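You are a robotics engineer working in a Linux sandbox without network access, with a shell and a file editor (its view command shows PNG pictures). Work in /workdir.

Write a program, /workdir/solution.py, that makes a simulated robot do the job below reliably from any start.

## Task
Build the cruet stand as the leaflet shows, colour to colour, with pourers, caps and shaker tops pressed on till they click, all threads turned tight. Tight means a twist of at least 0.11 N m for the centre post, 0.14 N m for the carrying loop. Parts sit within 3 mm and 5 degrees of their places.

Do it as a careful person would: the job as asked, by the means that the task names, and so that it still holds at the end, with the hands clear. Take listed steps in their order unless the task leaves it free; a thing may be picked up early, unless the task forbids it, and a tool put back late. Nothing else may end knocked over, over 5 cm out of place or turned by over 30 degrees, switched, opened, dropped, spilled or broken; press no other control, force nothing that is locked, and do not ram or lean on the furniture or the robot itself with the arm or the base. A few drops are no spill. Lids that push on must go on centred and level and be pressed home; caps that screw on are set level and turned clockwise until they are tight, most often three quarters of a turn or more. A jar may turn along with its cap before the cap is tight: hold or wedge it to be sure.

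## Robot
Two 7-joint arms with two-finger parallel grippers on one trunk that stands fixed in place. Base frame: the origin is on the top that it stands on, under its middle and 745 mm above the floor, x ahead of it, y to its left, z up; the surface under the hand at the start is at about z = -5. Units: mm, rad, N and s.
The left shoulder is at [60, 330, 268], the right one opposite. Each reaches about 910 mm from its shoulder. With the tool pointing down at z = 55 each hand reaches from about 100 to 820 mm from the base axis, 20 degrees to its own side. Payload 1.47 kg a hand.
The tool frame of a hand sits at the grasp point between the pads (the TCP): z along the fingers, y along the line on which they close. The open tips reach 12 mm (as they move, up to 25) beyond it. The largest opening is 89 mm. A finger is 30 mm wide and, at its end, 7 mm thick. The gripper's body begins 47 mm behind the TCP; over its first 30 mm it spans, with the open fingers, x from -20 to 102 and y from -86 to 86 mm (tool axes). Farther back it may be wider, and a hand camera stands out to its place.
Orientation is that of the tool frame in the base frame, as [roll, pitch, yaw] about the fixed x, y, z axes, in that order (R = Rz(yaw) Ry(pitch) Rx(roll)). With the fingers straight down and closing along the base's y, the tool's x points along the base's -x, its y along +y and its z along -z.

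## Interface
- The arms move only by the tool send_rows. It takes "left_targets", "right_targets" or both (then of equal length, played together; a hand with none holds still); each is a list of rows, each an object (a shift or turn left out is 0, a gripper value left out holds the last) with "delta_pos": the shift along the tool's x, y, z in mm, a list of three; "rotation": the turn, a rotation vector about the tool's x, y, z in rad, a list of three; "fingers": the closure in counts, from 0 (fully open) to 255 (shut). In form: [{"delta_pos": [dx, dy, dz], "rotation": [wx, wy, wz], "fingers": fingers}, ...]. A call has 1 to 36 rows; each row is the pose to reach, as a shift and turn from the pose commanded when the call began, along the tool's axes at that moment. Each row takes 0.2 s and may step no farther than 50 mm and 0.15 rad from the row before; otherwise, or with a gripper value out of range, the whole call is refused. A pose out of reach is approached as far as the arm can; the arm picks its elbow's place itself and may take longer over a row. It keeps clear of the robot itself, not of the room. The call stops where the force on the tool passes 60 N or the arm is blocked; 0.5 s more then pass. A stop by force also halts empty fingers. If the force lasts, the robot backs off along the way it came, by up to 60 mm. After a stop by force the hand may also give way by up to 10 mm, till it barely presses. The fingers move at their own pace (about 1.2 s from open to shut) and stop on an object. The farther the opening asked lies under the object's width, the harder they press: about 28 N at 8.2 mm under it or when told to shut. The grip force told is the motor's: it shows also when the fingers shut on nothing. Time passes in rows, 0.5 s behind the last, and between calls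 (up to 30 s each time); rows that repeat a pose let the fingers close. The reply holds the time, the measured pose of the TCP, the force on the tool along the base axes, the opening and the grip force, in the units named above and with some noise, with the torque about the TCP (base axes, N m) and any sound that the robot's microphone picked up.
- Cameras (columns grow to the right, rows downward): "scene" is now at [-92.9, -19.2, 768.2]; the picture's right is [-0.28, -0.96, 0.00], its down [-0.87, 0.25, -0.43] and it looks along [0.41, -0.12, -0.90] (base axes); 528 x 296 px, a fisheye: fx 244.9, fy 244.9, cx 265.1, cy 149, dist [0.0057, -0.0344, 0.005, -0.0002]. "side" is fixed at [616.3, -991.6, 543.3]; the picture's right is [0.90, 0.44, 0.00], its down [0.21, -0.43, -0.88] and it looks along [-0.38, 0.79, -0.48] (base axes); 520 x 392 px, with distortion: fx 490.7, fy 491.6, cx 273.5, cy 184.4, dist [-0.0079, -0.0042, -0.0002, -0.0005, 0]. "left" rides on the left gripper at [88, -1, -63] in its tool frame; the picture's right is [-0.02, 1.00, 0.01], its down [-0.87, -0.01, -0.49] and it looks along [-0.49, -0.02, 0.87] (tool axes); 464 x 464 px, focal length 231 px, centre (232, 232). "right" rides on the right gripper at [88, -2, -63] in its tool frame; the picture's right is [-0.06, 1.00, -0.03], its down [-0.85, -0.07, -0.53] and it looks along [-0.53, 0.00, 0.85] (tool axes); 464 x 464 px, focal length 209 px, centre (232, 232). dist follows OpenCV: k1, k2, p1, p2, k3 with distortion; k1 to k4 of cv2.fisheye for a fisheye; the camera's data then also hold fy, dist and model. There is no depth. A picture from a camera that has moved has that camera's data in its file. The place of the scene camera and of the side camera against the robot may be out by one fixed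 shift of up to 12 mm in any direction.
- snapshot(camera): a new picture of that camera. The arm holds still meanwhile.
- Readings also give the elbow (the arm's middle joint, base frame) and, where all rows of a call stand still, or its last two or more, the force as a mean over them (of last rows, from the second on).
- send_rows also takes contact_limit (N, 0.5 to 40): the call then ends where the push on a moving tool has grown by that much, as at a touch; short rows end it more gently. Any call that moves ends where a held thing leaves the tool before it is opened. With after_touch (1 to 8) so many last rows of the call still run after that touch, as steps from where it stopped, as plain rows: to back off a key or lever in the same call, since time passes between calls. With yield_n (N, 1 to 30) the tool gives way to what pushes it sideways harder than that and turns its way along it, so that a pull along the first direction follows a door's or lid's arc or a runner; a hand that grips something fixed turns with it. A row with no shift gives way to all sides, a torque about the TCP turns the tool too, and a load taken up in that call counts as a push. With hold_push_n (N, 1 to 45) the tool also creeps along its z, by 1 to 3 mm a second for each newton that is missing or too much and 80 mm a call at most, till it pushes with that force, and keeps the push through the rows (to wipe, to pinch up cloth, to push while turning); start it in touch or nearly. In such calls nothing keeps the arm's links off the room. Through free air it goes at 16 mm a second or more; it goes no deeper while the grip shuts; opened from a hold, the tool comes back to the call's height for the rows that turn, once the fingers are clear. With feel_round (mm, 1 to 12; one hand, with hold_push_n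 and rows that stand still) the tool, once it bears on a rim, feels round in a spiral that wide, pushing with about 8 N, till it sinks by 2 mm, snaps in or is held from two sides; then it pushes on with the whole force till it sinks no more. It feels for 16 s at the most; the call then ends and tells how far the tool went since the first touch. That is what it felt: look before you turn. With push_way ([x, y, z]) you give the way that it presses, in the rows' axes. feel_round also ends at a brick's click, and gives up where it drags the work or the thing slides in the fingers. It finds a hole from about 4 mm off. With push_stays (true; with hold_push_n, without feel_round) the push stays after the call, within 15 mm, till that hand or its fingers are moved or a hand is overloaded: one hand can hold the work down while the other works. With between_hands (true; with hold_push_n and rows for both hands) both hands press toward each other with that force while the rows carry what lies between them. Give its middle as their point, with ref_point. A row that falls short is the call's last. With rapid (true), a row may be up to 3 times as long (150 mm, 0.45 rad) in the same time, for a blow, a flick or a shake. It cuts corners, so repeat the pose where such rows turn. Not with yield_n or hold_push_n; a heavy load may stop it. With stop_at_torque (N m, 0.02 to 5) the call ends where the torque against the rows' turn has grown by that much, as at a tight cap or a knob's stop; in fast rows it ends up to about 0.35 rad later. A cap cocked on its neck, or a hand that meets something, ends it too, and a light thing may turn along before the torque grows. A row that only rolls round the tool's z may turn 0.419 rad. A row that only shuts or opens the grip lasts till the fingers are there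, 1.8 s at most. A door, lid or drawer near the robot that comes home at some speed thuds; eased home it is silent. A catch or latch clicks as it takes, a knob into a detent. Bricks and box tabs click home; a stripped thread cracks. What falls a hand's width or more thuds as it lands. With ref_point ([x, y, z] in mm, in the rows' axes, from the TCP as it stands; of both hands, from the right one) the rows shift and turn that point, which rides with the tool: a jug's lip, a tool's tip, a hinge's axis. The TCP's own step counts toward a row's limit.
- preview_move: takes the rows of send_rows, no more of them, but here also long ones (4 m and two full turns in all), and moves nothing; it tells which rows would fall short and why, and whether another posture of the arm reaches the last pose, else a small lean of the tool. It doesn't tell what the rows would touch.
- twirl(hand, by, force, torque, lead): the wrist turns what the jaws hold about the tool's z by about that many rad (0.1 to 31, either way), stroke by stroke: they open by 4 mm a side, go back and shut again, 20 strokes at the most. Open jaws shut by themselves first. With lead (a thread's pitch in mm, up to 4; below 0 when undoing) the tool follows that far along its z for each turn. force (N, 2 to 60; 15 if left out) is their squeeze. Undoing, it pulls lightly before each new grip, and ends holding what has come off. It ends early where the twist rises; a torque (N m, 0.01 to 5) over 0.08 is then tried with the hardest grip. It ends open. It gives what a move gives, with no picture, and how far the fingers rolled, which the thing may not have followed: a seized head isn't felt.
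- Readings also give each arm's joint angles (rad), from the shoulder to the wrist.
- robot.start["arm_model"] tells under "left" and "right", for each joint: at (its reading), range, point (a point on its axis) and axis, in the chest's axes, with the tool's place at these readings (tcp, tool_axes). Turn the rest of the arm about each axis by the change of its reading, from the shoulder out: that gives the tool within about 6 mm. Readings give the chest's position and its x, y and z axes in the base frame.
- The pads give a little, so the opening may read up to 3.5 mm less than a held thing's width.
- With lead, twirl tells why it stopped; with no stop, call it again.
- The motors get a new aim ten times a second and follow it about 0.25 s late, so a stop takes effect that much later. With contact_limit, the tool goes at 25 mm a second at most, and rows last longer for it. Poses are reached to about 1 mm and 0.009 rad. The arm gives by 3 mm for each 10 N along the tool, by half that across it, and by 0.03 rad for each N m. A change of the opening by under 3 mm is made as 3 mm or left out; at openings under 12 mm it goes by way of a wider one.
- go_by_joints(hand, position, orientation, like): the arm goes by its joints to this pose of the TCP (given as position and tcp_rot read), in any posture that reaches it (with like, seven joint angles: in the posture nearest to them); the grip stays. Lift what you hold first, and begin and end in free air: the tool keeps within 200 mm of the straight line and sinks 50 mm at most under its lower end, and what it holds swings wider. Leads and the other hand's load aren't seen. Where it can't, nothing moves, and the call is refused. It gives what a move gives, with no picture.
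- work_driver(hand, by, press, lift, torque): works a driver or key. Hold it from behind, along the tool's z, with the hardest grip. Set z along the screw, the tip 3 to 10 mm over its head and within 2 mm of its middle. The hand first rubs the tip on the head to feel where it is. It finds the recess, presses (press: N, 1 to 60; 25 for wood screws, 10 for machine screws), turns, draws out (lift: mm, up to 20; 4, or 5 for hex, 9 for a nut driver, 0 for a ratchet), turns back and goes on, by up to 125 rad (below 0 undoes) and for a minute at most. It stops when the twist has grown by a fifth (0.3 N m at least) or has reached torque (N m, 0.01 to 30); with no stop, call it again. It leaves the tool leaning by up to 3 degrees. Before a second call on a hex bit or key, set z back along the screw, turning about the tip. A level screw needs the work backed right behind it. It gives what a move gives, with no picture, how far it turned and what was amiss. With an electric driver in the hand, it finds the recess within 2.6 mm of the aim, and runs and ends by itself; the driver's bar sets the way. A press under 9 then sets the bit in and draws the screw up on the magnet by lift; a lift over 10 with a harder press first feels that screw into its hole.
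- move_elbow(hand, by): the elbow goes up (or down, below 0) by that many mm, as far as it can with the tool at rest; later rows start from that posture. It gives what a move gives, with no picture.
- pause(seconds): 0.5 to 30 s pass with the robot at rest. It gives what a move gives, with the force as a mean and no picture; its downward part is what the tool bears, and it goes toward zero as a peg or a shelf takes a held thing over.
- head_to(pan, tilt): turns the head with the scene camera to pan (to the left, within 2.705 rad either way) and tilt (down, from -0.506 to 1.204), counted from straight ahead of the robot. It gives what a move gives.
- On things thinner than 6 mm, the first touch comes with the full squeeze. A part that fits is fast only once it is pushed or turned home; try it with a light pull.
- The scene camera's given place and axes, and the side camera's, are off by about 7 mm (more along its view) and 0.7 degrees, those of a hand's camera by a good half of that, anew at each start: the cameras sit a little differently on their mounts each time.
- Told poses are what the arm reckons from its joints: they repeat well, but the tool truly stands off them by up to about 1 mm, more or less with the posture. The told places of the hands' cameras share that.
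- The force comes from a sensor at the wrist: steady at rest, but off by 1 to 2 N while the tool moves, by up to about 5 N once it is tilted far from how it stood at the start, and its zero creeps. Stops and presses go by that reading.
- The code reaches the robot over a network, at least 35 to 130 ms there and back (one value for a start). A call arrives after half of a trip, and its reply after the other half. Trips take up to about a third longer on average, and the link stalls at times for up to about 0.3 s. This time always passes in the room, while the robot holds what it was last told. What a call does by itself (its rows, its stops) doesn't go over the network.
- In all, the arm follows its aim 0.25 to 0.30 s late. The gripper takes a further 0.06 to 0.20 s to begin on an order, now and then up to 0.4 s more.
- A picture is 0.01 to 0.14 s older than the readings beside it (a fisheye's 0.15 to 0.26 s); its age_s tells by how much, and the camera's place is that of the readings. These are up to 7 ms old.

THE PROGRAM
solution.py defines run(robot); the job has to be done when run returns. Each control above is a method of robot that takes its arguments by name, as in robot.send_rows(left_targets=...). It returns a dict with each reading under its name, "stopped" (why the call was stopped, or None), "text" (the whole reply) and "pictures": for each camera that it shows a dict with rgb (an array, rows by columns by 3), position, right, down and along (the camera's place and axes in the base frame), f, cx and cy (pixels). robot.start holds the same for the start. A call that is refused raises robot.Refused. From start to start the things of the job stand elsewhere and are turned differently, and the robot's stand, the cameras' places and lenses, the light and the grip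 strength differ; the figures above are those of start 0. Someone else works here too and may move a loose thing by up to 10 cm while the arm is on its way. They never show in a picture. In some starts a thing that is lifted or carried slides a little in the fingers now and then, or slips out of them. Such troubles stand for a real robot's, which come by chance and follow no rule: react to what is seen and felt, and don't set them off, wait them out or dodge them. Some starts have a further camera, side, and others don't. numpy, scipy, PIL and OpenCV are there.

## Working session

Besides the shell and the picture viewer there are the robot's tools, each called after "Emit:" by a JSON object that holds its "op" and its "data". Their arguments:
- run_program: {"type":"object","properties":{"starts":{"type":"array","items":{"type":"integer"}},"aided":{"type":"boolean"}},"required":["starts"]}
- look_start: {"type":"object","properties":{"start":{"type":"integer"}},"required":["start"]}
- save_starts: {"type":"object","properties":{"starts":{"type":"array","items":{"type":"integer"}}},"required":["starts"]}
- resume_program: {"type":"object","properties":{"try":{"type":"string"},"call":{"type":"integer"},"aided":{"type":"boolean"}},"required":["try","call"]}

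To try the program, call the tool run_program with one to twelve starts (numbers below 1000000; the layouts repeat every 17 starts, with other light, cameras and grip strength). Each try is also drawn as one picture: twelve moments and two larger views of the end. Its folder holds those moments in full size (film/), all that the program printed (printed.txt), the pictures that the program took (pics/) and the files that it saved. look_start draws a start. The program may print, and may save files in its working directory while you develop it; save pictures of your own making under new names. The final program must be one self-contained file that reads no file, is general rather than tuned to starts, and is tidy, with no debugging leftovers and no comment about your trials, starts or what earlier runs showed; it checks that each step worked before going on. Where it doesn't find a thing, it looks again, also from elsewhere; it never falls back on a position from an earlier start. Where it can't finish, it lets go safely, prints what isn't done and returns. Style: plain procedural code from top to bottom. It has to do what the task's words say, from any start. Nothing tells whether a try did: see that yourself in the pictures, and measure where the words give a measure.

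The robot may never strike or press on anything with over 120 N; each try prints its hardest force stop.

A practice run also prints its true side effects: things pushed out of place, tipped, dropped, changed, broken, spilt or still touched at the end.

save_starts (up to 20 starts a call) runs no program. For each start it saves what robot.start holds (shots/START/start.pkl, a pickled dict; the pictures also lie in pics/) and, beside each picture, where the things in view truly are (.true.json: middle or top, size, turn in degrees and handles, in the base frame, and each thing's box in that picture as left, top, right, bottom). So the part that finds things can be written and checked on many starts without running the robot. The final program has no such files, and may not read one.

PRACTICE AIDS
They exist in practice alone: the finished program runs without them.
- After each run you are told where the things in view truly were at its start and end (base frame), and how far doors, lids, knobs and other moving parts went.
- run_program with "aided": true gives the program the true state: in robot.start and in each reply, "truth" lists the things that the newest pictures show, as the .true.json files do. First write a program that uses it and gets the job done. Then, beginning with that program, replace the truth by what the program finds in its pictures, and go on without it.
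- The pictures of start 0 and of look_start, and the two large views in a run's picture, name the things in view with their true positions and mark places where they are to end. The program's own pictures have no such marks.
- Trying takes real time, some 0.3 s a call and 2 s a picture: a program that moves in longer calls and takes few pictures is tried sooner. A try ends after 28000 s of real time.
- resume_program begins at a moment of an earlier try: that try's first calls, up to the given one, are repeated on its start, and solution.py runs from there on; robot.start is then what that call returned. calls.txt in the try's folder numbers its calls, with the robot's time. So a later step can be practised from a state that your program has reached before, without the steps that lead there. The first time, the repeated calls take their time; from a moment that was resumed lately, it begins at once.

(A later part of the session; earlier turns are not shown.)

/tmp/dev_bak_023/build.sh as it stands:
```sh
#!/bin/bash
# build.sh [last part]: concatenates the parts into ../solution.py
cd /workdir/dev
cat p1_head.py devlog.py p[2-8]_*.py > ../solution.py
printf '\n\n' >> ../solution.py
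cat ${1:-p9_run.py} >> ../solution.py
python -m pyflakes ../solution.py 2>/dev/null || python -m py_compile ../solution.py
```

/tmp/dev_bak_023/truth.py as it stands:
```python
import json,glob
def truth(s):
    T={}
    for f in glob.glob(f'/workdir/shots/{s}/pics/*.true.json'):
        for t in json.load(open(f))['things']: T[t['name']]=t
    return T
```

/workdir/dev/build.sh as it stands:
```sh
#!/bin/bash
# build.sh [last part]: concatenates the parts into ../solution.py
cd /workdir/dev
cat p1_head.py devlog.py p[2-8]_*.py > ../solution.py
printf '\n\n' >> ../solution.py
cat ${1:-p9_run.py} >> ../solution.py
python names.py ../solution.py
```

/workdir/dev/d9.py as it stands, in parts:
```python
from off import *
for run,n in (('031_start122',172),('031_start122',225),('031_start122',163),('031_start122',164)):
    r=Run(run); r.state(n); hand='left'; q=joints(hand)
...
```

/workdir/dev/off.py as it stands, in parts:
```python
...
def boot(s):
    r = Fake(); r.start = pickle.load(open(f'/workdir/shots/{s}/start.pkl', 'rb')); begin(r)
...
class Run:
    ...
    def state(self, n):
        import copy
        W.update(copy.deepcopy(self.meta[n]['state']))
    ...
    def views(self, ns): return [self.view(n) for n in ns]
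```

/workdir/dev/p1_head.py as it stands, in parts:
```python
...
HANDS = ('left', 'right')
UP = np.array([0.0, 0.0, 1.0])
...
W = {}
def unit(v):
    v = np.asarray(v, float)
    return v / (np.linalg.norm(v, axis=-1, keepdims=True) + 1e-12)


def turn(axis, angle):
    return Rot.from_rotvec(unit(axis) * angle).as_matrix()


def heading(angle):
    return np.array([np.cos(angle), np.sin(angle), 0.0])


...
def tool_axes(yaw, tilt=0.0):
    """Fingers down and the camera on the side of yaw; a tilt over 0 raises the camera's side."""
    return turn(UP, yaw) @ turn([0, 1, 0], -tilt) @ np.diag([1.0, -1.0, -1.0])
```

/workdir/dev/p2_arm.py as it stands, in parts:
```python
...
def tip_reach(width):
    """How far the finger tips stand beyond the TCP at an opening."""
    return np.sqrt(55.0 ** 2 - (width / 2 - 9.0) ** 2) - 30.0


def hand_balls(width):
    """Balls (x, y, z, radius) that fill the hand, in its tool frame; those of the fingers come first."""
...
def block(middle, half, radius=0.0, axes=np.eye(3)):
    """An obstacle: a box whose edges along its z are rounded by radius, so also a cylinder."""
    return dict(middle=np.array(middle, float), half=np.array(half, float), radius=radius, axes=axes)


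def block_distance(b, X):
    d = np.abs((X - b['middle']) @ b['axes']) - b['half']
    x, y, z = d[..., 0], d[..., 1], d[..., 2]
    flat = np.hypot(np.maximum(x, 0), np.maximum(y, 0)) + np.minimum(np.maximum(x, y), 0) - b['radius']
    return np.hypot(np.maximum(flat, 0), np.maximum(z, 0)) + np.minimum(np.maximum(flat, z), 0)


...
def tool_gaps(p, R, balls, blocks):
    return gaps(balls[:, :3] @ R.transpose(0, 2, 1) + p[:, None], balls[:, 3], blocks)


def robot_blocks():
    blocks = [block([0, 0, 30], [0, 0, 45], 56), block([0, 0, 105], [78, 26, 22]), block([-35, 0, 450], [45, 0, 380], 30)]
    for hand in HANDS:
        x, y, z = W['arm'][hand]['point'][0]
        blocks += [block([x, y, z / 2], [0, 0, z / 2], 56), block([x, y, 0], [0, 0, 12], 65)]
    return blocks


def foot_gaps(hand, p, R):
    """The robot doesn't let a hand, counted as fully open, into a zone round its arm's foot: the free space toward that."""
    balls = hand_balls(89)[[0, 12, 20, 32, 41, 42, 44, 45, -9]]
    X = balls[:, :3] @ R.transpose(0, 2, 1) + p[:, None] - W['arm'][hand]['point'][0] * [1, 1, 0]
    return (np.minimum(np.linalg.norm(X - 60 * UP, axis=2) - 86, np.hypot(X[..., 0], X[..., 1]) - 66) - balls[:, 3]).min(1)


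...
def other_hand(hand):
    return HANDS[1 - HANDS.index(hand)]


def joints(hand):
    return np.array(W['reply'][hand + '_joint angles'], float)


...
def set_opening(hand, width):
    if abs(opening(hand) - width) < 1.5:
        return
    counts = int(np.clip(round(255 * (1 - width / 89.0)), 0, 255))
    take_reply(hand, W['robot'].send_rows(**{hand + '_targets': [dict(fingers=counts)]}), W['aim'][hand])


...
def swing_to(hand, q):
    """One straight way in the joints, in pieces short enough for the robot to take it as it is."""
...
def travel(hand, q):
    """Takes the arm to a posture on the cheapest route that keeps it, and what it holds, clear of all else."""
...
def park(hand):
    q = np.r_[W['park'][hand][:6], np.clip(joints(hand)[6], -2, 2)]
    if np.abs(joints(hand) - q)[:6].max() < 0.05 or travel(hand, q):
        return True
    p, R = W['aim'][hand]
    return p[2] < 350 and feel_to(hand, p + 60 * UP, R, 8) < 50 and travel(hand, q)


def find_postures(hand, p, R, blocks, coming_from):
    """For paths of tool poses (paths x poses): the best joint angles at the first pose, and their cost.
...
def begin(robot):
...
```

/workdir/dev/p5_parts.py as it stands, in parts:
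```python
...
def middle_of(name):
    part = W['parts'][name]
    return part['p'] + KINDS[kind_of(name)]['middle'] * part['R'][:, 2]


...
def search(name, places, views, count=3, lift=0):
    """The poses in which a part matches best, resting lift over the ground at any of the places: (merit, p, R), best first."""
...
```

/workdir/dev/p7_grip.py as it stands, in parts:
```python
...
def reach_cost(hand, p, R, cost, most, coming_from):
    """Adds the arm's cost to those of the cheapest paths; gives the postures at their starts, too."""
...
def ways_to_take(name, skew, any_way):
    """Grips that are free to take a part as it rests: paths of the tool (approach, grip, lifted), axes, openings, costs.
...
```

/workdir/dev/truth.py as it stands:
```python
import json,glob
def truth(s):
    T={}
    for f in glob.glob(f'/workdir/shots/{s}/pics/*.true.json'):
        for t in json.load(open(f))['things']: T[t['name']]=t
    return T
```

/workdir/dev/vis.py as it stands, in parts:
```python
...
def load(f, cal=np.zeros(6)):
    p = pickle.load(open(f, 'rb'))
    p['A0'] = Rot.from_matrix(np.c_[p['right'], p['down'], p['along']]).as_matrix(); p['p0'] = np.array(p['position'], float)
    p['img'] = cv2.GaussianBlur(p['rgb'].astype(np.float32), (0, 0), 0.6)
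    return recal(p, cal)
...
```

View /tmp/m.png

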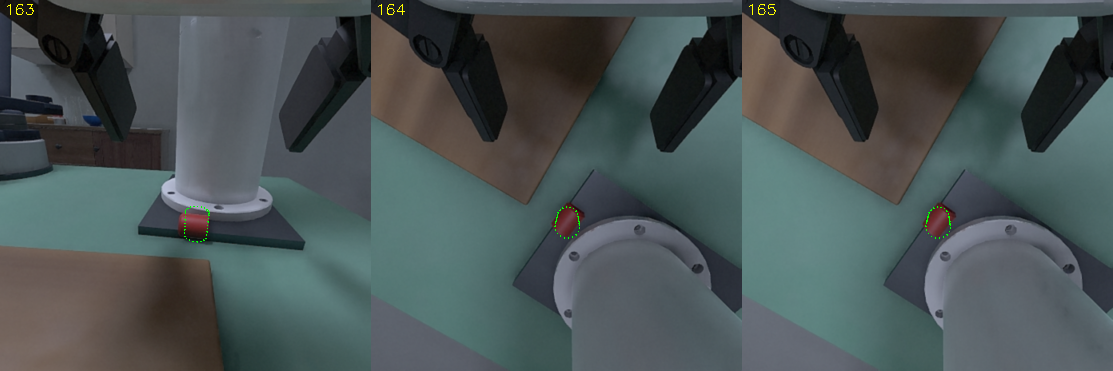

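```bash
cd /workdir/dev; cat > d10.py <<'E'
from off import *
r=Run('031_start122'); r.state(166); name='red cap'; print(W['parts'][name]['p'],middle_of(name),W['parts'][name]['R'][:,2])
for n in range(1,170,6):
    t=r.meta[n]['truth'] or []
    print(n,[ (x.get('centre') or x) for x in t if 'red spout cap' in str(x.get('name'))], end='; ')
print()
for skew in np.array([4, -4, 3, -3]) * np.pi / 8:
    p,R,width,cost,lean=ways_to_take(name,skew,True); ok=np.isfinite(cost); s=''
    for k in np.flatnonzero(ok):
        fg=foot_gaps('left',p[k],np.repeat(R[k][None],4,0))
        s+='\n    lean %d cost %.1f z%s x%s foot %s at %s'%(lean[k],cost[k],R[k][:,2],R[k][:,0],fg.round(),p[k,2].round())
        for h in HANDS: s+=str(reach_cost(h,p[k:k+1],R[k:k+1],cost[k:k+1],48,joints(h)))
    print(round(skew,1),ok.sum(),s)
E
python d10.py
```

```text
[134.91 320.76   2.09] [134.48 309.26   2.08] [-0.04 -1.   -0.  ]
1 [[135.0, 309.0, 2.0]]; 7 [[135.0, 309.0, 2.0]]; 13 [[135.0, 309.0, 2.0]]; 19 [[135.0, 309.0, 2.0]]; 25 [[135.0, 309.0, 2.0]]; 31 [[135.0, 309.0, 2.0]]; 37 [[135.0, 309.0, 2.0]]; 43 [[135.0, 309.0, 2.0]]; 49 [[135.0, 309.0, 2.0]]; 55 [[135.0, 309.0, 2.0]]; 61 [[135.0, 309.0, 2.0]]; 67 [[135.0, 309.0, 2.0]]; 73 [[135.0, 309.0, 2.0]]; 79 [[135.0, 309.0, 2.0]]; 85 [[135.0, 309.0, 2.0]]; 91 [[135.0, 309.0, 2.0]]; 97 [[135.0, 309.0, 2.0]]; 103 [[135.0, 309.0, 2.0]]; 109 [[135.0, 309.0, 2.0]]; 115 [[135.0, 309.0, 2.0]]; 121 [[135.0, 309.0, 2.0]]; 127 [[135.0, 309.0, 2.0]]; 133 [[135.0, 309.0, 2.0]]; 139 [[135.0, 309.0, 2.0]]; 145 [[135.0, 309.0, 2.0]]; 151 [[135.0, 309.0, 2.0]]; 157 [[135.0, 309.0, 2.0]]; 163 [[135.0, 309.0, 2.0]]; 169 [[135.0, 309.0, 2.0]]; 
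1.6 2 
    lean -35 cost 5.8 z[-0.81  0.18 -0.55] x[-0.58 -0.19  0.79] foot [ 13.  -4. -12. -11.] at [146. 305.  25.](array([[0., 0., 0., 0., 0., 0., 0.]]), array([inf]))(array([[0., 0., 0., 0., 0., 0., 0.]]), array([inf]))
    lean -35 cost 7.4 z[-0.81  0.18 -0.55] x[-0.58 -0.19  0.79] foot [ 13.  -4. -12. -11.] at [146. 305.  25.](array([[0., 0., 0., 0., 0., 0., 0.]]), array([inf]))(array([[0., 0., 0., 0., 0., 0., 0.]]), array([inf]))
-1.6 0 
1.2 0 
-1.2 0 
```

```bash
cd /workdir/dev; cat > d11.py <<'E'
from off import *
seen=set();rows=[]
for d in sorted(glob.glob('/workdir/runs/02[1-9]_start*')+glob.glob('/workdir/runs/03*_start*')):
    if not os.path.exists(d+'/views.pkl'): continue
    s=int(d.split('start')[-1].split('_')[0])
    if s in seen: continue
    f=open(d+'/views.pkl','rb')
    try:
        for i in range(26): m=pickle.load(f)
    except EOFError: continue
    seen.add(s); W.update(m['state'])
    for n in W['parts']:
        try: X=middle_of(n)
        except Exception: continue
        for nm,f0 in (('L',[60,330]),('R',[60,-330]),('M',[0,0])):
            dd=np.linalg.norm(X[:2]-f0)
            if dd<112: rows.append((round(dd),s,s%17,nm,n,X.round(),round(abs(unit(np.r_[X[:2]-f0,0])@W['parts'][n]['R'][:,2]),2)))
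print(len(seen))
for r in sorted(rows,key=lambda r:r[0]): print(*r)
E
python d11.py; grep -h "out of reach" ../runs/03[01]_*/log.txt | cut -c1-420 | head -5
```

```text
59
67 50 16 M black pourer [61. 27. 14.] 0.0
75 33 16 R black pourer [   9. -275.   12.] 0.88
76 122 3 L red cap [134. 311.   4.] 0.0
78 43 9 R black pourer [   5. -275.    9.] 0.71
87 117 15 R red pourer [ 107. -404.   12.] 0.07
92 54 3 R yellow cap [  95. -244.    3.] 0.38
92 105 3 R yellow cap [  95. -244.    2.] 0.27
92 105 3 L red cap [149. 307.   2.] 0.33
92 122 3 R yellow cap [  95. -245.    2.] 0.27
98 54 3 L red cap [152. 296.   3.] 0.27
100 54 3 R blue cap [  83. -427.    3.] 0.66
100 105 3 R blue cap [  83. -427.    2.] 0.71
100 122 3 R blue cap [  83. -428.    2.] 0.7
102 51 0 L red cap [145. 274.  13.] 0.11
103 102 0 L red cap [146. 274.  13.] 0.01
103 119 0 L red cap [147. 275.  13.] 0.01
105 41 7 L blue pourer [ 88. 229.   6.] 0.84
105 42 8 M red cap [77. 71. 10.] 0.86
105 59 8 M red cap [77. 71. 10.] 0.86
106 25 8 M red cap [76. 73. 10.] 0.91
107 58 7 L blue pourer [ 87. 227.   6.] 0.85
107 75 7 L blue pourer [ 87. 227.   6.] 0.85
108 21 4 L red cap [ 88. 226.   5.] 0.94
108 24 7 L blue pourer [ 90. 227.   5.] 0.93
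108 72 4 L red cap [ 88. 226.   4.] 0.94
109 38 4 L red cap [ 88. 225.   4.] 0.94
109 55 4 L red cap [ 89. 225.   4.] 0.94
111 100 15 R red pourer [ 117. -425.   12.] 0.04
[1297.7 1619]    . right [167.1 308.8  48.1] e [  0.34   0.12 -21.94] F [-0.2 -0.8  0.1] T [ 0.1  -0.04 -0.04] w 18.7 28.7 right hand out of reach, approached as far as the arm can: row 2 (row 2: the arm would meet the robot's body; short by 23.0 mm and 0.0 rad)
[1299.7 1664]    . left [150.2 272.1  38.3] e [ -0.24   0.27 -34.9 ] F [-0.3  0.4  0.2] T [-0.02 -0.07  0.  ] w 23.0 27.8 left hand out of reach, approached as far as the arm can: row 1 (row 1: the arm would meet the robot's body; short by 15.0 mm and 0.0 rad)
[1283.2 1599]    . right [158.6 267.8  40.6] e [  5.64 -22.36  15.22] F [-0.7  0.4  0.6] T [-0.09 -0.06 -0.12] w 30.8 0.1 right hand out of reach, approached as far as the arm can: row 3 (row 3: the arm would meet the robot's body; short by 8.0 mm and 0.0 rad)
[1312.5 1624]    . right [150.4 304.7  23.2] e [ -0.27   0.17 -40.25] F [-0.8  0.4  1.3] T [-0.09 -0.13 -0.02] w 27.2 27.8 right hand out of reach, approached as far as the arm can: row 1 (row 1: the arm would meet the robot's body; short by 20.0 mm and 0.0 rad)
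[1516.5 2164]    . right [ 106.2 -420.7   36.3] e [ 1.83 -4.47  2.85] F [ 0.6  0.7 -0.3] T [-0.01  0.04  0.1 ] w 50.7 0.0 right hand out of reach, approached as far as the arm can: row 9 (row 9: the arm would meet the robot's body; short by 6.0 mm and 0.0 rad)
```

```bash
cd /workdir/dev; cat > e18.py <<'E'
def run(robot):
    import re
    begin(robot); out=[]
    foot=np.array([60.,330,0])
    for hand,yaw in (('left',-0.25),('right',-0.7)):
        d=heading(yaw)
        R0=tool_axes(yaw+np.pi,0.8)
        p0=foot+230*d+230*UP
        park(other_hand(hand))
        q,c=find_postures(hand,p0[None,None],R0[None,None],[],joints(hand)); print(hand,q,c)
        print(swing_to(hand,q[0]))
        p0,R0=W['aim'][hand]
        for tilt in (20,40,55,70,80):
            for roll in (0,60,-60,90,-90):
                for z in (12,28,60):
                    for side in (0,35) if roll==0 else (0,):
                        R=tool_axes(yaw+np.pi,np.radians(tilt))@turn(UP,np.radians(roll))
                        rs=np.r_[230,165-4*np.arange(35)]
                        P=[foot+r*d+z*UP+side*np.cross(UP,d) for r in rs]
                        rows=[dict(delta_pos=(R0.T@(p-p0)).tolist(),rotation=Rot.from_matrix(R0.T@R).as_rotvec().tolist()) for p in P]
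                        try: t=robot.preview_move(**{hand+'_targets':rows})['text']
                        except robot.Refused as e: t='REF '+str(e)
                        out.append(dict(hand=hand,tilt=tilt,roll=roll,z=z,side=side,R=R,P=P,rs=rs,t=t))
        if hand=='left':
            set_opening(hand,20)
            for o in [o for o in out if o['z']==28]:
                rows=[dict(delta_pos=(R0.T@(p-p0)).tolist(),rotation=Rot.from_matrix(R0.T@o['R']).as_rotvec().tolist()) for p in o['P']]
                out.append(dict(o,hand='left20',t=robot.preview_move(left_targets=rows)['text']))
    _pickle.dump(out,open('prev.pkl','wb'))
    print(out[0]['t']); print(out[40]['t'])
E
./build.sh e18.py
```

```text
unused: ['press_on', 'take', 'screw_on', 'inspect', 'survey', '_copy', 'put_down', 'find_again', 'spare_goals', 'check_grip', 'set_in']
```

Emit:
{"op": "run_program", "data": {"starts": [122], "aided": true}}

```text
start 122: the program ran to its end; ended at 23 s after 215 calls; force stops 0; side effects: none; picture: runs/032_start122/film.png
truly, at the start (base frame, mm): ring plate middle [474.0, 206.0, 13.0], turned 107.0 degrees; wooden sleeve middle [506.0, -308.0, 45.0], turned -116.0 degrees; soy cruet middle [474.0, -396.0, 52.0], turned 168.0 degrees; vinegar cruet middle [444.0, -317.0, 52.0], turned -55.0 degrees; chilli cruet middle [527.0, -450.0, 52.0], turned 155.0 degrees; sesame cruet middle [374.0, -480.0, 52.0], turned -166.0 degrees; pepper shaker middle [336.0, 268.0, 40.0], turned -106.0 degrees; spice shaker middle [332.0, 163.0, 40.0], turned 153.0 degrees; centre post middle [387.0, 6.0, 72.0], turned 39.0 degrees; carrying loop middle [530.0, -170.0, 10.0], turned -163.0 degrees; black pourer middle [166.0, -441.0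, 5.0], turned 58.0 degrees; black spout cap middle [195.0, 214.0, 10.0], turned 28.0 degrees; blue pourer middle [151.0, 52.0, 7.0], turned 164.0 degrees; blue spout cap middle [82.0, -427.0, 2.0], turned 151.0 degrees; red pourer middle [263.0, -543.0, 13.0], turned -178.0 degrees; red spout cap middle [135.0, 309.0, 2.0], turned -2.0 degrees
truly, at the end (base frame, mm): ring plate middle [474.0, 206.0, 13.0], turned 107.0 degrees; wooden sleeve middle [506.0, -308.0, 45.0], turned -116.0 degrees; soy cruet middle [474.0, -396.0, 52.0], turned 168.0 degrees; vinegar cruet middle [444.0, -317.0, 52.0], turned -55.0 degrees; chilli cruet middle [527.0, -450.0, 52.0], turned 155.0 degrees; sesame cruet middle [374.0, -480.0, 52.0], turned -166.0 degrees; pepper shaker middle [336.0, 268.0, 40.0], turned -106.0 degrees; spice shaker middle [332.0, 163.0, 40.0], turned 153.0 degrees; centre post middle [387.0, 6.0, 72.0], turned 39.0 degrees; carrying loop middle [530.0, -170.0, 10.0], turned -163.0 degrees; black pourer middle [166.0, -441.0, 5.0], turned 58.0 degrees; black spout cap middle [195.0, 214.0, 10.0], turned 28.0 degrees; blue pourer middle [151.0, 52.0, 7.0], turned 164.0 degrees; blue spout cap middle [82.0, -427.0, 2.0], turned 151.0 degrees; red pourer middle [263.0, -543.0, 13.0], turned -178.0 degrees; red spout cap middle [135.0, 309.0, 2.0], turned -2.0 degrees
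left [[ 1.81 -0.75 -1.32  2.19 -0.32  1.95 -2.53]] [1.9]
True
right [[ 0.63  0.2   0.36  1.97  0.85  1.07 -1.93]] [0.9]
True
left hand would fall short: row 8, 9, 10, 11, 12, 13, 14, 15, 16, 17, 18, 19, 20, 21, 22, 23, 24, 25, 26, 27, 28, 29, 30, 31, 32, 33, 34, 35, 36 (row 8: the arm would meet the robot's body; short by 3.0 mm and 0.0 rad; no clear posture reaches the last pose from here)
left hand would fall short: row 22, 23, 24, 25, 26, 27, 28, 29, 30, 31, 32, 33, 34, 35, 36 (row 22: the arm would meet the robot's body; short by 4.0 mm and 0.0 rad; no clear posture reaches the last pose from here)
```

```bash
cd /workdir/dev; cat > d12.py <<'E'
from off import *
import re
boot(0)
out=pickle.load(open('/workdir/runs/032_start122/prev.pkl','rb'))
tab={}
for o in out:
    m=re.search(r'\(row (\d+): ([^;]*); short by ([\d.]+)',o['t'])
    fg=foot_gaps('left',np.array(o['P']),np.repeat(o['R'][None],36,0))
    pred=o['rs'][np.argmax(fg<0)]
    o['lim']=o['rs'][int(m[1])-1]+float(m[3]) if m else 0
    tab.setdefault((o['tilt'],o['roll'],o['side'],o['z']),['%3d'%pred]).append('%s %3.0f%s'%(o['hand'][0]+o['hand'][4:5],o['lim'],'' if not m or 'body' in m[2] else '?'+m[2][:14]) if m else o['t'][:30])
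ks=sorted(tab)
for i in range(0,len(ks),3): print(ks[i][:3],' | '.join('z%d '%k[3]+' '.join(tab[k]) for k in ks[i:i+3]))
E
python d12.py
```

```text
(20, -90, 0) z12 145 l 141 rt 137 | z28 137 l 140 l2 127 rt 137 | z60 133 l 140 rt 137
(20, -60, 0) z12 129 l 132 rt 130 | z28 129 l 137 l2 119 rt 134 | z60 133 l 136 rt 134
(20, 0, 0) z12 157 l 144 rt 141 | z28 153 l 145 l2 145 rt 141 | z60 153 l 142 rt 138
(20, 0, 35) z12 149 l 142 rt 140 | z28 145 l 142 l2 142 rt 140 | z60 145 l 139 rt 137
(20, 60, 0) z12 129 l 240?joint 2, 7 at  rt 124 | z28 129 l 236?joint 2, 7 at  l2 236?joint 2, 7 at  rt 129 | z60 133 l 134 rt 130
(20, 90, 0) z12 145 l 288?joint 2, 7 at  rt 137 | z28 137 l 282?joint 2, 7 at  l2 282?joint 2, 7 at  rt 137 | z60 133 l 270?joint 2, 7 at  rt 137
(40, -90, 0) z12 125 l 131 rt 128 | z28 129 l 132 l2 111 rt 128 | z60 125 l 131 rt 127
(40, -60, 0) z12 125 l 131 rt 128 | z28 129 l 130 l2 112 rt 128 | z60 125 l 131 rt 128
(40, 0, 0) z12 113 l 104 rt 100 | z28 113 l 103 l2 103 rt 100 | z60 113 l  95 rt  95?the arm would 
(40, 0, 35) z12 105 l 102 rt  99 | z28 105 l 101 l2 101 rt  98 | z60 105 l 101 rt  97?the arm would 
(40, 60, 0) z12 125 l 129 rt 124 | z28 129 l 129 l2 111 rt 124 | z60 125 l 129 rt 124
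(40, 90, 0) z12 125 l 284?joint 2, 7 at  rt 128 | z28 129 l 277?joint 2, 7 at  l2 277?joint 2, 7 at  rt 128 | z60 125 l 265?joint 2, 7 at  rt 127
(55, -90, 0) z12 121 l 123 rt 119 | z28 121 l 123 l2 112 rt 120 | z60 113 l 119 rt 116
(55, -60, 0) z12 121 l 123 rt 120 | z28 121 l 123 l2 115 rt 120 | z60 113 l 119 rt 116
(55, 0, 0) z12  81 l  74 rt  70 | z28  81 l  88 l2 103 rt  90 | z60  89 l  89 rt  90
(55, 0, 35) z12  89 l  79 rt  74 | z28  97 l 100 l2 101 rt  96 | z60 101 l 101 rt  96
(55, 60, 0) z12 121 l 121 rt 116 | z28 121 l 122 l2 115 rt 116 | z60 113 l 117 rt 111
(55, 90, 0) z12 121 l 280?joint 2, 7 at  rt 119 | z28 121 l 273?joint 2, 7 at  l2 273?joint 2, 7 at  rt 120 | z60 113 l 261?joint 2, 7 at  rt 116
(70, -90, 0) z12 113 l 113 rt 110 | z28 109 l 112 l2 113 rt 110 | z60 101 l 100 rt  97
(70, -60, 0) z12 109 l 113 rt 110 | z28 109 l 112 l2 114 rt 110 | z60 101 l 102 rt 101
(70, 0, 0) z12  73 l  58 rt  60 | z28  81 l  86 l2 112 rt  87 | z60  85 l  86 rt  87
(70, 0, 35) z12  89 l  70 rt  66 | z28  97 l  99 l2 111 rt  94 | z60  97 l  99 rt  94
(70, 60, 0) z12 109 l 111 rt 106 | z28 109 l 111 l2 115 rt 106 | z60 101 l  99 rt  94
(70, 90, 0) z12 113 l 276?joint 2, 7 at  rt 110 | z28 109 l 269?joint 2, 7 at  l2 269?joint 2, 7 at  rt 110 | z60 101 l 256?joint 2, 7 at  rt  97
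(80, -90, 0) z12 105 l 105 rt 102 | z28 101 l 105 l2 112 rt 101 | z60  93 l  93 rt  90
(80, -60, 0) z12 105 l 104 rt 102 | z28 101 l 105 l2 112 rt 101 | z60  93 l  94 rt  93
(80, 0, 0) z12  73 l  44 rt  47 | z28  81 l  84 l2 111 rt  85 | z60  85 l  84 rt  85
(80, 0, 35) z12  89 l  56 rt  52 | z28  93 l  97 l2 110 rt  92 | z60  97 l  97 rt  92
(80, 60, 0) z12 105 l 103 rt  98 | z28 101 l 103 l2 112 rt  98 | z60  93 l  91 rt  86
(80, 90, 0) z12 105 l 272?joint 2, 7 at  rt 102 | z28 101 l 266?joint 2, 7 at  l2 266?joint 2, 7 at  rt 101 | z60  93 l 253?joint 2, 7 at  rt  90
```

```bash
cd /workdir/dev; cat > d13.py <<'E'
from off import *
import re
from scipy.optimize import minimize
boot(0)
out=pickle.load(open('/workdir/runs/032_start122/prev.pkl','rb')); D=[]
for o in out:
    m=re.search(r'\(row (\d+): ([^;]*); short by ([\d.]+)',o['t'])
    if m and 'body' in m[2]:
        k=int(m[1])-1; d=unit(o['P'][0]-o['P'][1]); o['p']=o['P'][k]+float(m[3])*d; o['w']=20 if o['hand']=='left20' else 89; o['d']=d; D.append(o)
def gap(x,o,mode):
    r1,z0,z1,r2,cx,a,b,c=x
    w=o['w']; tip=tip_reach(w)
    if mode==0: B=hand_balls(w)[list(range(46))+[-9]]
    else: B=np.array([(sx*a,s*(w/2+b),tip-c-z,0) for s in (-1,1) for sx in (-1,1) for z in np.arange(0,40,3)]+[list(v) for v in hand_balls(w)[40:46]*[1,1,1,0]]+[(93,0,-79,27)])
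    X=B[:,:3]@o['R'].T+o['p']
    g1=block_distance(block([60+cx,330,(z0+z1)/2],[0,0,(z1-z0)/2],r1),X[:-1])-B[:-1,3]; g2=np.hypot(X[:,0]-60-cx,X[:,1]-330)-r2-B[:,3]
    return min(g1.min(),g2.min())
for mode in (0,1):
    r=minimize(lambda x:np.mean([gap(x,o,mode)**2 for o in D]),[78,20,110,60,0,10,4,0],method='Powell',options=dict(maxfev=1500))
    print(mode,r.x,np.sqrt(r.fun))
    print([(o['hand'],o['tilt'],o['roll'],o['side'],o['z'],round(gap(r.x,o,mode))) for o in D if abs(gap(r.x,o,mode))>4.5][:30])
E
time python d13.py
```

```text
0 [67.17 30.67 97.26 39.94 17.72 10.    4.    0.  ] 2.6238466667496314
[('left', 20, -90, 0, 12, -6), ('left', 20, -90, 0, 28, -7), ('left', 40, 0, 0, 60, -9), ('left', 80, 0, 35, 12, -11), ('left', 80, -90, 0, 60, 5), ('left20', 20, -60, 0, 28, -9), ('left20', 20, -90, 0, 28, -14), ('left20', 40, -90, 0, 28, -7), ('right', 20, 90, 0, 12, -5), ('right', 20, 90, 0, 28, -5), ('right', 20, -90, 0, 12, -5), ('right', 20, -90, 0, 28, -5), ('right', 80, 0, 35, 12, -7), ('right', 80, 90, 0, 60, 5), ('right', 80, -90, 0, 60, 5)]
1 [ 73.7   31.08 104.23  40.64  17.43  12.4    3.66   5.98] 1.6369929216302361
[('left', 40, 0, 0, 60, -10), ('left', 80, 0, 35, 12, -5), ('left20', 20, -90, 0, 28, -7)]
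real	0m36.250s
user	0m36.359s
sys	0m0.051s
```

```bash
cd /workdir/dev; cat > e18.py <<'E'
def run(robot):
    begin(robot); out=[]
    for hand,foot,yaw in [('left',330,y) for y in (1.6,1.2,0.8,0.4,0,-0.8)]+[('right',330,-1.2),('right',-330,-0.8),('right',-330,0),('right',-330,-1.6),('left',0,0.0),('left',0,0.6)]:
        foot=np.array([60.*(foot!=0),foot,0])
        d=heading(yaw)
        R0=tool_axes(yaw+np.pi,0.8)
        p0=foot+230*d+230*UP
        park(other_hand(hand))
        q,c=find_postures(hand,p0[None,None],R0[None,None],[],joints(hand)); print(hand,q,c)
        if abs(yaw)<0.9 and np.isfinite(c[0]) and yaw*foot[1]<200: print(travel(hand,q[0]))
        for w in (20,50,89):
            set_opening(hand,w)
            p0,R0=W['aim'][hand]
            for tilt,z in [(80,z) for z in (14,20,28,60,100,115,130,170) if w==20]+[(55,z) for z in (14,20,26,36)]+[(62,22),(45,26),(20,26)]:
                R=tool_axes(yaw+np.pi,np.radians(tilt))
                rs=np.r_[230,165-4*np.arange(35)]
                P=[foot+r*d+z*UP for r in rs]
                rows=[dict(delta_pos=(R0.T@(p-p0)).tolist(),rotation=Rot.from_matrix(R0.T@R).as_rotvec().tolist()) for p in P]
                try: t=robot.preview_move(**{hand+'_targets':rows})['text']
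                except robot.Refused as e: t='REF '+str(e)
                out.append(dict(hand=hand,tilt=tilt,z=z,R=R,P=P,rs=rs,t=t,w=w,yaw=yaw,foot=foot))
    _pickle.dump(out,open('prev.pkl','wb'))
E
sed -i "s/for y in (1.6,1.2,0.8,0.4,0,-0.8)/for y in (-0.8,0,0.4,0.8,1.2,1.6)/; s/('right',330,-1.2),('right',-330,-0.8),('right',-330,0),('right',-330,-1.6)/('right',330,-0.85),('right',330,-1.2),('right',-330,0),('right',-330,-0.6),('right',-330,-1.2)/" e18.py; ./build.sh e18.py
```

```text
unused: ['take', 'put_down', 'find_again', 'screw_on', 'set_in', 'inspect', '_copy', 'press_on', 'spare_goals', 'survey', 'check_grip']
```

Emit:
{"op": "run_program", "data": {"starts": [122], "aided": true}}

```text
start 122: the program ran to its end; ended at 111 s after 429 calls; force stops 0; side effects: none; picture: runs/033_start122/film.png
truly, at the start (base frame, mm): ring plate middle [474.0, 206.0, 13.0], turned 107.0 degrees; wooden sleeve middle [506.0, -308.0, 45.0], turned -116.0 degrees; soy cruet middle [474.0, -396.0, 52.0], turned 168.0 degrees; vinegar cruet middle [444.0, -317.0, 52.0], turned -55.0 degrees; chilli cruet middle [527.0, -450.0, 52.0], turned 155.0 degrees; sesame cruet middle [374.0, -480.0, 52.0], turned -166.0 degrees; pepper shaker middle [336.0, 268.0, 40.0], turned -106.0 degrees; spice shaker middle [332.0, 163.0, 40.0], turned 153.0 degrees; centre post middle [387.0, 6.0, 72.0], turned 39.0 degrees; carrying loop middle [530.0, -170.0, 10.0], turned -163.0 degrees; black pourer middle [166.0, -441.0, 5.0], turned 58.0 degrees; black spout cap middle [195.0, 214.0, 10.0], turned 28.0 degrees; blue pourer middle [151.0, 52.0, 7.0], turned 164.0 degrees; blue spout cap middle [82.0, -427.0, 2.0], turned 151.0 degrees; red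 pourer middle [263.0, -543.0, 13.0], turned -178.0 degrees; red spout cap middle [135.0, 309.0, 2.0], turned -2.0 degrees
truly, at the end (base frame, mm): ring plate middle [474.0, 206.0, 13.0], turned 107.0 degrees; wooden sleeve middle [506.0, -308.0, 45.0], turned -116.0 degrees; soy cruet middle [474.0, -396.0, 52.0], turned 168.0 degrees; vinegar cruet middle [444.0, -317.0, 52.0], turned -55.0 degrees; chilli cruet middle [527.0, -450.0, 52.0], turned 155.0 degrees; sesame cruet middle [374.0, -480.0, 52.0], turned -166.0 degrees; pepper shaker middle [336.0, 268.0, 40.0], turned -106.0 degrees; spice shaker middle [332.0, 163.0, 40.0], turned 153.0 degrees; centre post middle [387.0, 6.0, 72.0], turned 39.0 degrees; carrying loop middle [530.0, -170.0, 10.0], turned -163.0 degrees; black pourer middle [166.0, -441.0, 5.0], turned 58.0 degrees; black spout cap middle [195.0, 214.0, 10.0], turned 28.0 degrees; blue pourer middle [151.0, 52.0, 7.0], turned 164.0 degrees; blue spout cap middle [82.0, -427.0, 2.0], turned 151.0 degrees; red pourer middle [263.0, -543.0, 13.0], turned -178.0 degrees; red spout cap middle [135.0, 309.0, 2.0], turned -2.0 degrees
left [[ 2.35 -0.73 -1.32  2.19 -0.31  1.94 -2.55]] [2.08]
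True
left [[ 1.56 -0.76 -1.32  2.19 -0.32  1.95 -2.52]] [1.65]
False
left [[ 1.17 -0.77 -1.32  2.19 -0.33  1.96 -2.51]] [1.49]
False
left [[ 0.77 -0.79 -1.32  2.19 -0.33  1.96 -2.5 ]] [1.55]
left [[ 0.38 -0.8  -1.32  2.19 -0.34  1.97 -2.49]] [1.63]
left [[-0.02 -0.82 -1.32  2.19 -0.34  1.97 -2.47]] [1.74]
right [[ 0.89  0.02  0.11  2.19  1.    0.96 -1.9 ]] [0.98]
True
right [[ 1.03 -0.34  0.23  2.58  1.25  0.57 -1.67]] [0.81]
right [[ 1.56 -0.76 -1.32  2.19 -0.32  1.95 -2.52]] [2.21]
True
right [[ 0.97 -0.78 -1.32  2.19 -0.33  1.96 -2.5 ]] [1.47]
True
right [[ 0.38 -0.8  -1.32  2.19 -0.34  1.97 -2.48]] [1.41]
left [[ 0.66  0.11  0.1   2.    0.51  1.66 -2.5 ]] [0.6]
True
left [[ 0.35 -0.54 -0.01  2.64  0.62  1.58 -2.36]] [0.5]
True
```

```bash
cd /workdir/dev; cat > d12.py <<'E'
import pickle,re
out=pickle.load(open('/workdir/runs/033_start122/prev.pkl','rb'))
tab={}
for o in out:
    m=re.search(r'\(row (\d+): ([^;]*); short by ([\d.]+)',o['t'])
    lim=o['rs'][int(m[1])-1]+float(m[3]) if m else 0
    tab.setdefault((o['hand'][0],int(o['foot'][1]),o['yaw']),[]).append('%3.0f'%lim if m and 'body' in m[2] else '  ?')
print(' '*16,*['%3d'%o['w'] for o in out[:29]]);print(' '*16,*['%3d'%o['tilt'] for o in out[:29]]);print(' '*16,*['%3d'%o['z'] for o in out[:29]])
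for k in tab: print('%s %5d %8.2f'%k,*tab[k])
E
python d12.py
```

```text
                  20  20  20  20  20  20  20  20  20  20  20  20  20  20  20  50  50  50  50  50  50  50  89  89  89  89  89  89  89
                  80  80  80  80  80  80  80  80  55  55  55  55  62  45  20  55  55  55  55  62  45  20  55  55  55  55  62  45  20
                  14  20  28  60 100 115 130 170  14  20  26  36  22  26  26  14  20  26  36  22  26  26  14  20  26  36  22  26  26
l   330    -0.80  65  99 107 107 103  95  95  92  78  87  96 108  91  94 140  77  86  95 105  90  92 140  70  78  87  89  83  89 140
l   330     0.00  57 100 110 110 106  99  99  97  81  89  98 111  94  96 145  77  86  94 106  90  93 145  74  74  83  85  78  93 145
l   330     0.40  59 102 110 110 107 101 100  97  82  90  99 112  95  97 146  79  88  97 108  92  96 146  75  79  87  90  83  96 146
l   330     0.80  56  97 107 107 103  99 100  96  78  87  95 108  90  94 145  77  86  94 105  89  94 145  74  79  87  90  83  94 145
l   330     1.20  50  91 101 101  97  97  97  94  72  81  90 103  85  91 142  72  80  89 100  84  91 142  71  74  83  85  78  91 142
l   330     1.60  43  85  94  94  93  92  93  90  66  74  82  96  78  87 137  66  73  82  94  78  87 137  66  71  80  82  76  87 137
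r   330    -0.85  65 100 107 107 103  94  95  92  78  87  96 108  91  93 139  77  86  95 105  90  92 139  70  79  88  89  83  89 139
r   330    -1.20  61  95 102 101  97  91  91  88  73  82  91 103  86  88 136  72  82  90 100  85  87 136  67  75  84  86  80  85 136
r  -330     0.00  70 104 111 111 107 100 101  98  83  91 100 113  96  98 146  79  88  96 107  91  95 146  75  75  84  86  79  95 146
r  -330    -0.60  67 102 109 109 105 100 101  98  81  89  98 111  94  96 146  79  88  96 107  92  95 146  75  79  88  90  84  95 146
r  -330    -1.20  60  94 101 101  98  97  97  94  73  81  90 103  86  91 142  72  81  90 100  86  91 142  71  75  83  86  79  91 142
l     0     0.00  67  81  80  76  55  46  35   ?  60  68  76  82  75  72  82  54  63  71  75  69  67  82  36  45  48  48  48  49  82
l     0     0.60  67  81  80  76  55  48  38   ?  60  68  76  82  75  72  83  54  63  71  75  69  67  83  37  45  48  49  48  49  83
```

```bash
cd /workdir/dev; cat > d13.py <<'E'
from off import *
import re
from scipy.optimize import least_squares
boot(0)
D=[]
for o in pickle.load(open('/workdir/runs/032_start122/prev.pkl','rb'))+pickle.load(open('/workdir/runs/033_start122/prev.pkl','rb')):
    m=re.search(r'\(row (\d+): ([^;]*); short by ([\d.]+)',o['t'])
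    if m and 'body' in m[2]:
        k=int(m[1])-1; d=unit(o['P'][0]-o['P'][1]); o['p']=o['P'][k]+float(m[3])*d; o.setdefault('w',20 if o['hand']=='left20' else 89); o.setdefault('foot',np.array([60,330,0])); D.append(o)
def gap(x,D):
    r1,z0,z1,r2,cx,a,b,c,rho,cy,cam=x
    w=np.array([o['w'] for o in D])[:,None]; tip=tip_reach(w); R=np.array([o['R'] for o in D]); p=np.array([o['p']-o['foot'] for o in D])
    g=np.array([(s,sx,z) for s in (-1,1) for sx in (-1,0,1) for z in np.arange(0,40,3)]).T
    B=np.stack([g[1]*a+0*w,g[0]*(w/2+b),tip-c-g[2]],-1)
    X=B@R.transpose(0,2,1)+p[:,None]-[cx,cy,0]; C=R@[93,0,-79]+p-[cx,cy,0]
    g1=block_distance(block([0,0,(z0+z1)/2],[0,0,(z1-z0)/2],r1),X)-rho; g2=np.hypot(X[...,0],X[...,1])-r2-rho
    return np.minimum(np.minimum(g1,g2).min(1),np.hypot(C[:,0],C[:,1])-cam)
for nm,S,x0 in (('foot',[o for o in D if o['foot'][1]],[70,33,100,60,17,12,4,6,4,0,67]),('mast',[o for o in D if not o['foot'][1]],[55,30,80,10,0,12,4,6,4,0,20])):
    r=least_squares(lambda x:np.r_[gap(x,S),0.1*(x-np.array(x0))],x0,loss='soft_l1',diff_step=0.02)
    e=gap(r.x,S); print(nm,r.x,e.std(),np.abs(e).max())
    print([(o['hand'],o['tilt'],o.get('roll'),o.get('side'),o['z'],o['w'],round(v)) for o,v in zip(S,e) if abs(v)>3.5][:30])
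    for bl in ([[block([17,0,66],[0,0,37],67.5),block([17,0,150],[0,0,120],56)]] if nm=='foot' else [robot_blocks()[:3]]):
        e=np.array([min(tool_gaps((o['p']-o['foot'])[None],o['R'][None],np.vstack([hand_balls(o['w'])[:40],[93,0,-79,12]]),bl).min(),99) for o in S]); print(e.mean(),e.std(),e.min(),e.max())
        print([(o['hand'],o['tilt'],o.get('roll'),o.get('side'),o['z'],o['w'],round(v)) for o,v in zip(S,e) if v>2 or v<-5][:40])
E
time python d13.py
```

```text
foot [ 82.68  27.56 117.99  47.56  15.35  15.96   5.21   5.42  -8.39   0.74  71.06] 4.5191058343087445 28.506419936047877
[('left', 20, 0, 0, 60, 89, -4), ('left', 20, -90, 0, 12, 89, 6), ('left', 40, 0, 0, 60, 89, -11), ('left', 55, 60, 0, 60, 89, -5), ('left', 55, -60, 0, 60, 89, -4), ('left', 55, -90, 0, 60, 89, -4), ('left', 70, 60, 0, 60, 89, -4), ('left', 70, -60, 0, 60, 89, -5), ('left', 70, -90, 0, 60, 89, -5), ('left', 80, 60, 0, 60, 89, -5), ('left', 80, -60, 0, 60, 89, -6), ('left20', 20, -60, 0, 28, 20, 8), ('left20', 20, -90, 0, 28, 20, 21), ('left20', 40, -90, 0, 28, 20, 6), ('right', 20, 0, 0, 60, 89, -4), ('right', 20, 90, 0, 12, 89, 6), ('right', 20, -90, 0, 12, 89, 6), ('right', 55, 60, 0, 60, 89, -6), ('right', 55, -60, 0, 60, 89, -4), ('right', 70, 60, 0, 60, 89, -4), ('right', 70, -60, 0, 60, 89, -4), ('right', 70, 90, 0, 60, 89, -5), ('right', 70, -90, 0, 60, 89, -5), ('right', 80, 60, 0, 60, 89, -4), ('right', 80, -60, 0, 60, 89, -5), ('left', 80, None, None, 14, 20, -6), ('left', 80, None, None, 115, 20, -6), ('left', 80, None, None, 170, 20, 21), ('left', 80, None, None, 14, 20, -15), ('left', 80, None, None, 115, 20, -6)]
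0.029836666679867164 2.855684680099286 -9.781303179721164 17.811941551035076
[('left', 20, 0, 35, 12, 89, 4), ('left', 20, 0, 35, 28, 89, 4), ('left', 20, -60, 0, 28, 89, 2), ('left', 20, -90, 0, 12, 89, 4), ('left', 20, -90, 0, 28, 89, 3), ('left', 20, -90, 0, 60, 89, 3), ('left', 40, 0, 35, 12, 89, 4), ('left', 40, 0, 0, 60, 89, -10), ('left', 55, 60, 0, 28, 89, 2), ('left', 70, 60, 0, 60, 89, -7), ('left', 70, -60, 0, 60, 89, -7), ('left', 80, 60, 0, 60, 89, -5), ('left', 80, -60, 0, 60, 89, -5), ('left20', 20, 0, 35, 28, 20, 4), ('left20', 20, -60, 0, 28, 20, 10), ('left20', 20, -90, 0, 28, 20, 18), ('left20', 40, -60, 0, 28, 20, 3), ('left20', 40, -90, 0, 28, 20, 3), ('right', 20, 0, 35, 12, 89, 3), ('right', 20, 0, 35, 28, 89, 3), ('right', 20, 60, 0, 60, 89, 2), ('right', 20, -60, 0, 28, 89, 2), ('right', 20, -60, 0, 60, 89, 2), ('right', 20, 90, 0, 12, 89, 4), ('right', 20, 90, 0, 28, 89, 4), ('right', 20, 90, 0, 60, 89, 4), ('right', 20, -90, 0, 12, 89, 4), ('right', 20, -90, 0, 28, 89, 4), ('right', 20, -90, 0, 60, 89, 4), ('right', 40, 60, 0, 12, 89, 2), ('right', 40, 60, 0, 28, 89, 2), ('right', 40, 60, 0, 60, 89, 2), ('right', 70, 60, 0, 60, 89, -5), ('right', 70, -60, 0, 60, 89, -6), ('right', 80, 60, 0, 60, 89, -5), ('right', 80, -60, 0, 60, 89, -5), ('left', 80, None, None, 115, 20, -7), ('left', 80, None, None, 115, 20, -7), ('left', 20, None, None, 26, 20, 2), ('left', 20, None, None, 26, 50, 2)]
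mast [50.72 29.8  77.57 14.43  0.24 14.45  1.4   1.28  4.09  0.79 21.7 ] 1.4126492091653104 5.571357045438753
[('left', 80, None, None, 60, 20, -4), ('left', 80, None, None, 115, 20, 4), ('left', 80, None, None, 130, 20, -5), ('left', 80, None, None, 60, 20, -4), ('left', 80, None, None, 115, 20, 6)]
-10.545137970139587 9.233159786443817 -30.371822410398735 -0.16320335144962428
[('left', 80, None, None, 14, 20, -14), ('left', 80, None, None, 60, 20, -6), ('left', 80, None, None, 100, 20, -16), ('left', 80, None, None, 115, 20, -16), ('left', 80, None, None, 130, 20, -20), ('left', 55, None, None, 14, 20, -22), ('left', 55, None, None, 20, 20, -14), ('left', 55, None, None, 26, 20, -7), ('left', 62, None, None, 22, 20, -8), ('left', 45, None, None, 26, 20, -10), ('left', 20, None, None, 26, 20, -30), ('left', 55, None, None, 14, 50, -17), ('left', 55, None, None, 20, 50, -10), ('left', 62, None, None, 22, 50, -5), ('left', 45, None, None, 26, 50, -7), ('left', 20, None, None, 26, 50, -30), ('left', 55, None, None, 14, 89, -7), ('left', 45, None, None, 26, 89, -13), ('left', 20, None, None, 26, 89, -30), ('left', 80, None, None, 14, 20, -14), ('left', 80, None, None, 60, 20, -6), ('left', 80, None, None, 100, 20, -23), ('left', 80, None, None, 115, 20, -23), ('left', 80, None, None, 130, 20, -24), ('left', 55, None, None, 14, 20, -22), ('left', 55, None, None, 20, 20, -14), ('left', 55, None, None, 26, 20, -7), ('left', 62, None, None, 22, 20, -8), ('left', 45, None, None, 26, 20, -10), ('left', 20, None, None, 26, 20, -27), ('left', 55, None, None, 14, 50, -17), ('left', 55, None, None, 20, 50, -10), ('left', 62, None, None, 22, 50, -5), ('left', 45, None, None, 26, 50, -7), ('left', 20, None, None, 26, 50, -27), ('left', 55, None, None, 14, 89, -6), ('left', 45, None, None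, 26, 89, -11), ('left', 20, None, None, 26, 89, -27)]
real	0m1.007s
user	0m1.041s
sys	0m0.157s
```

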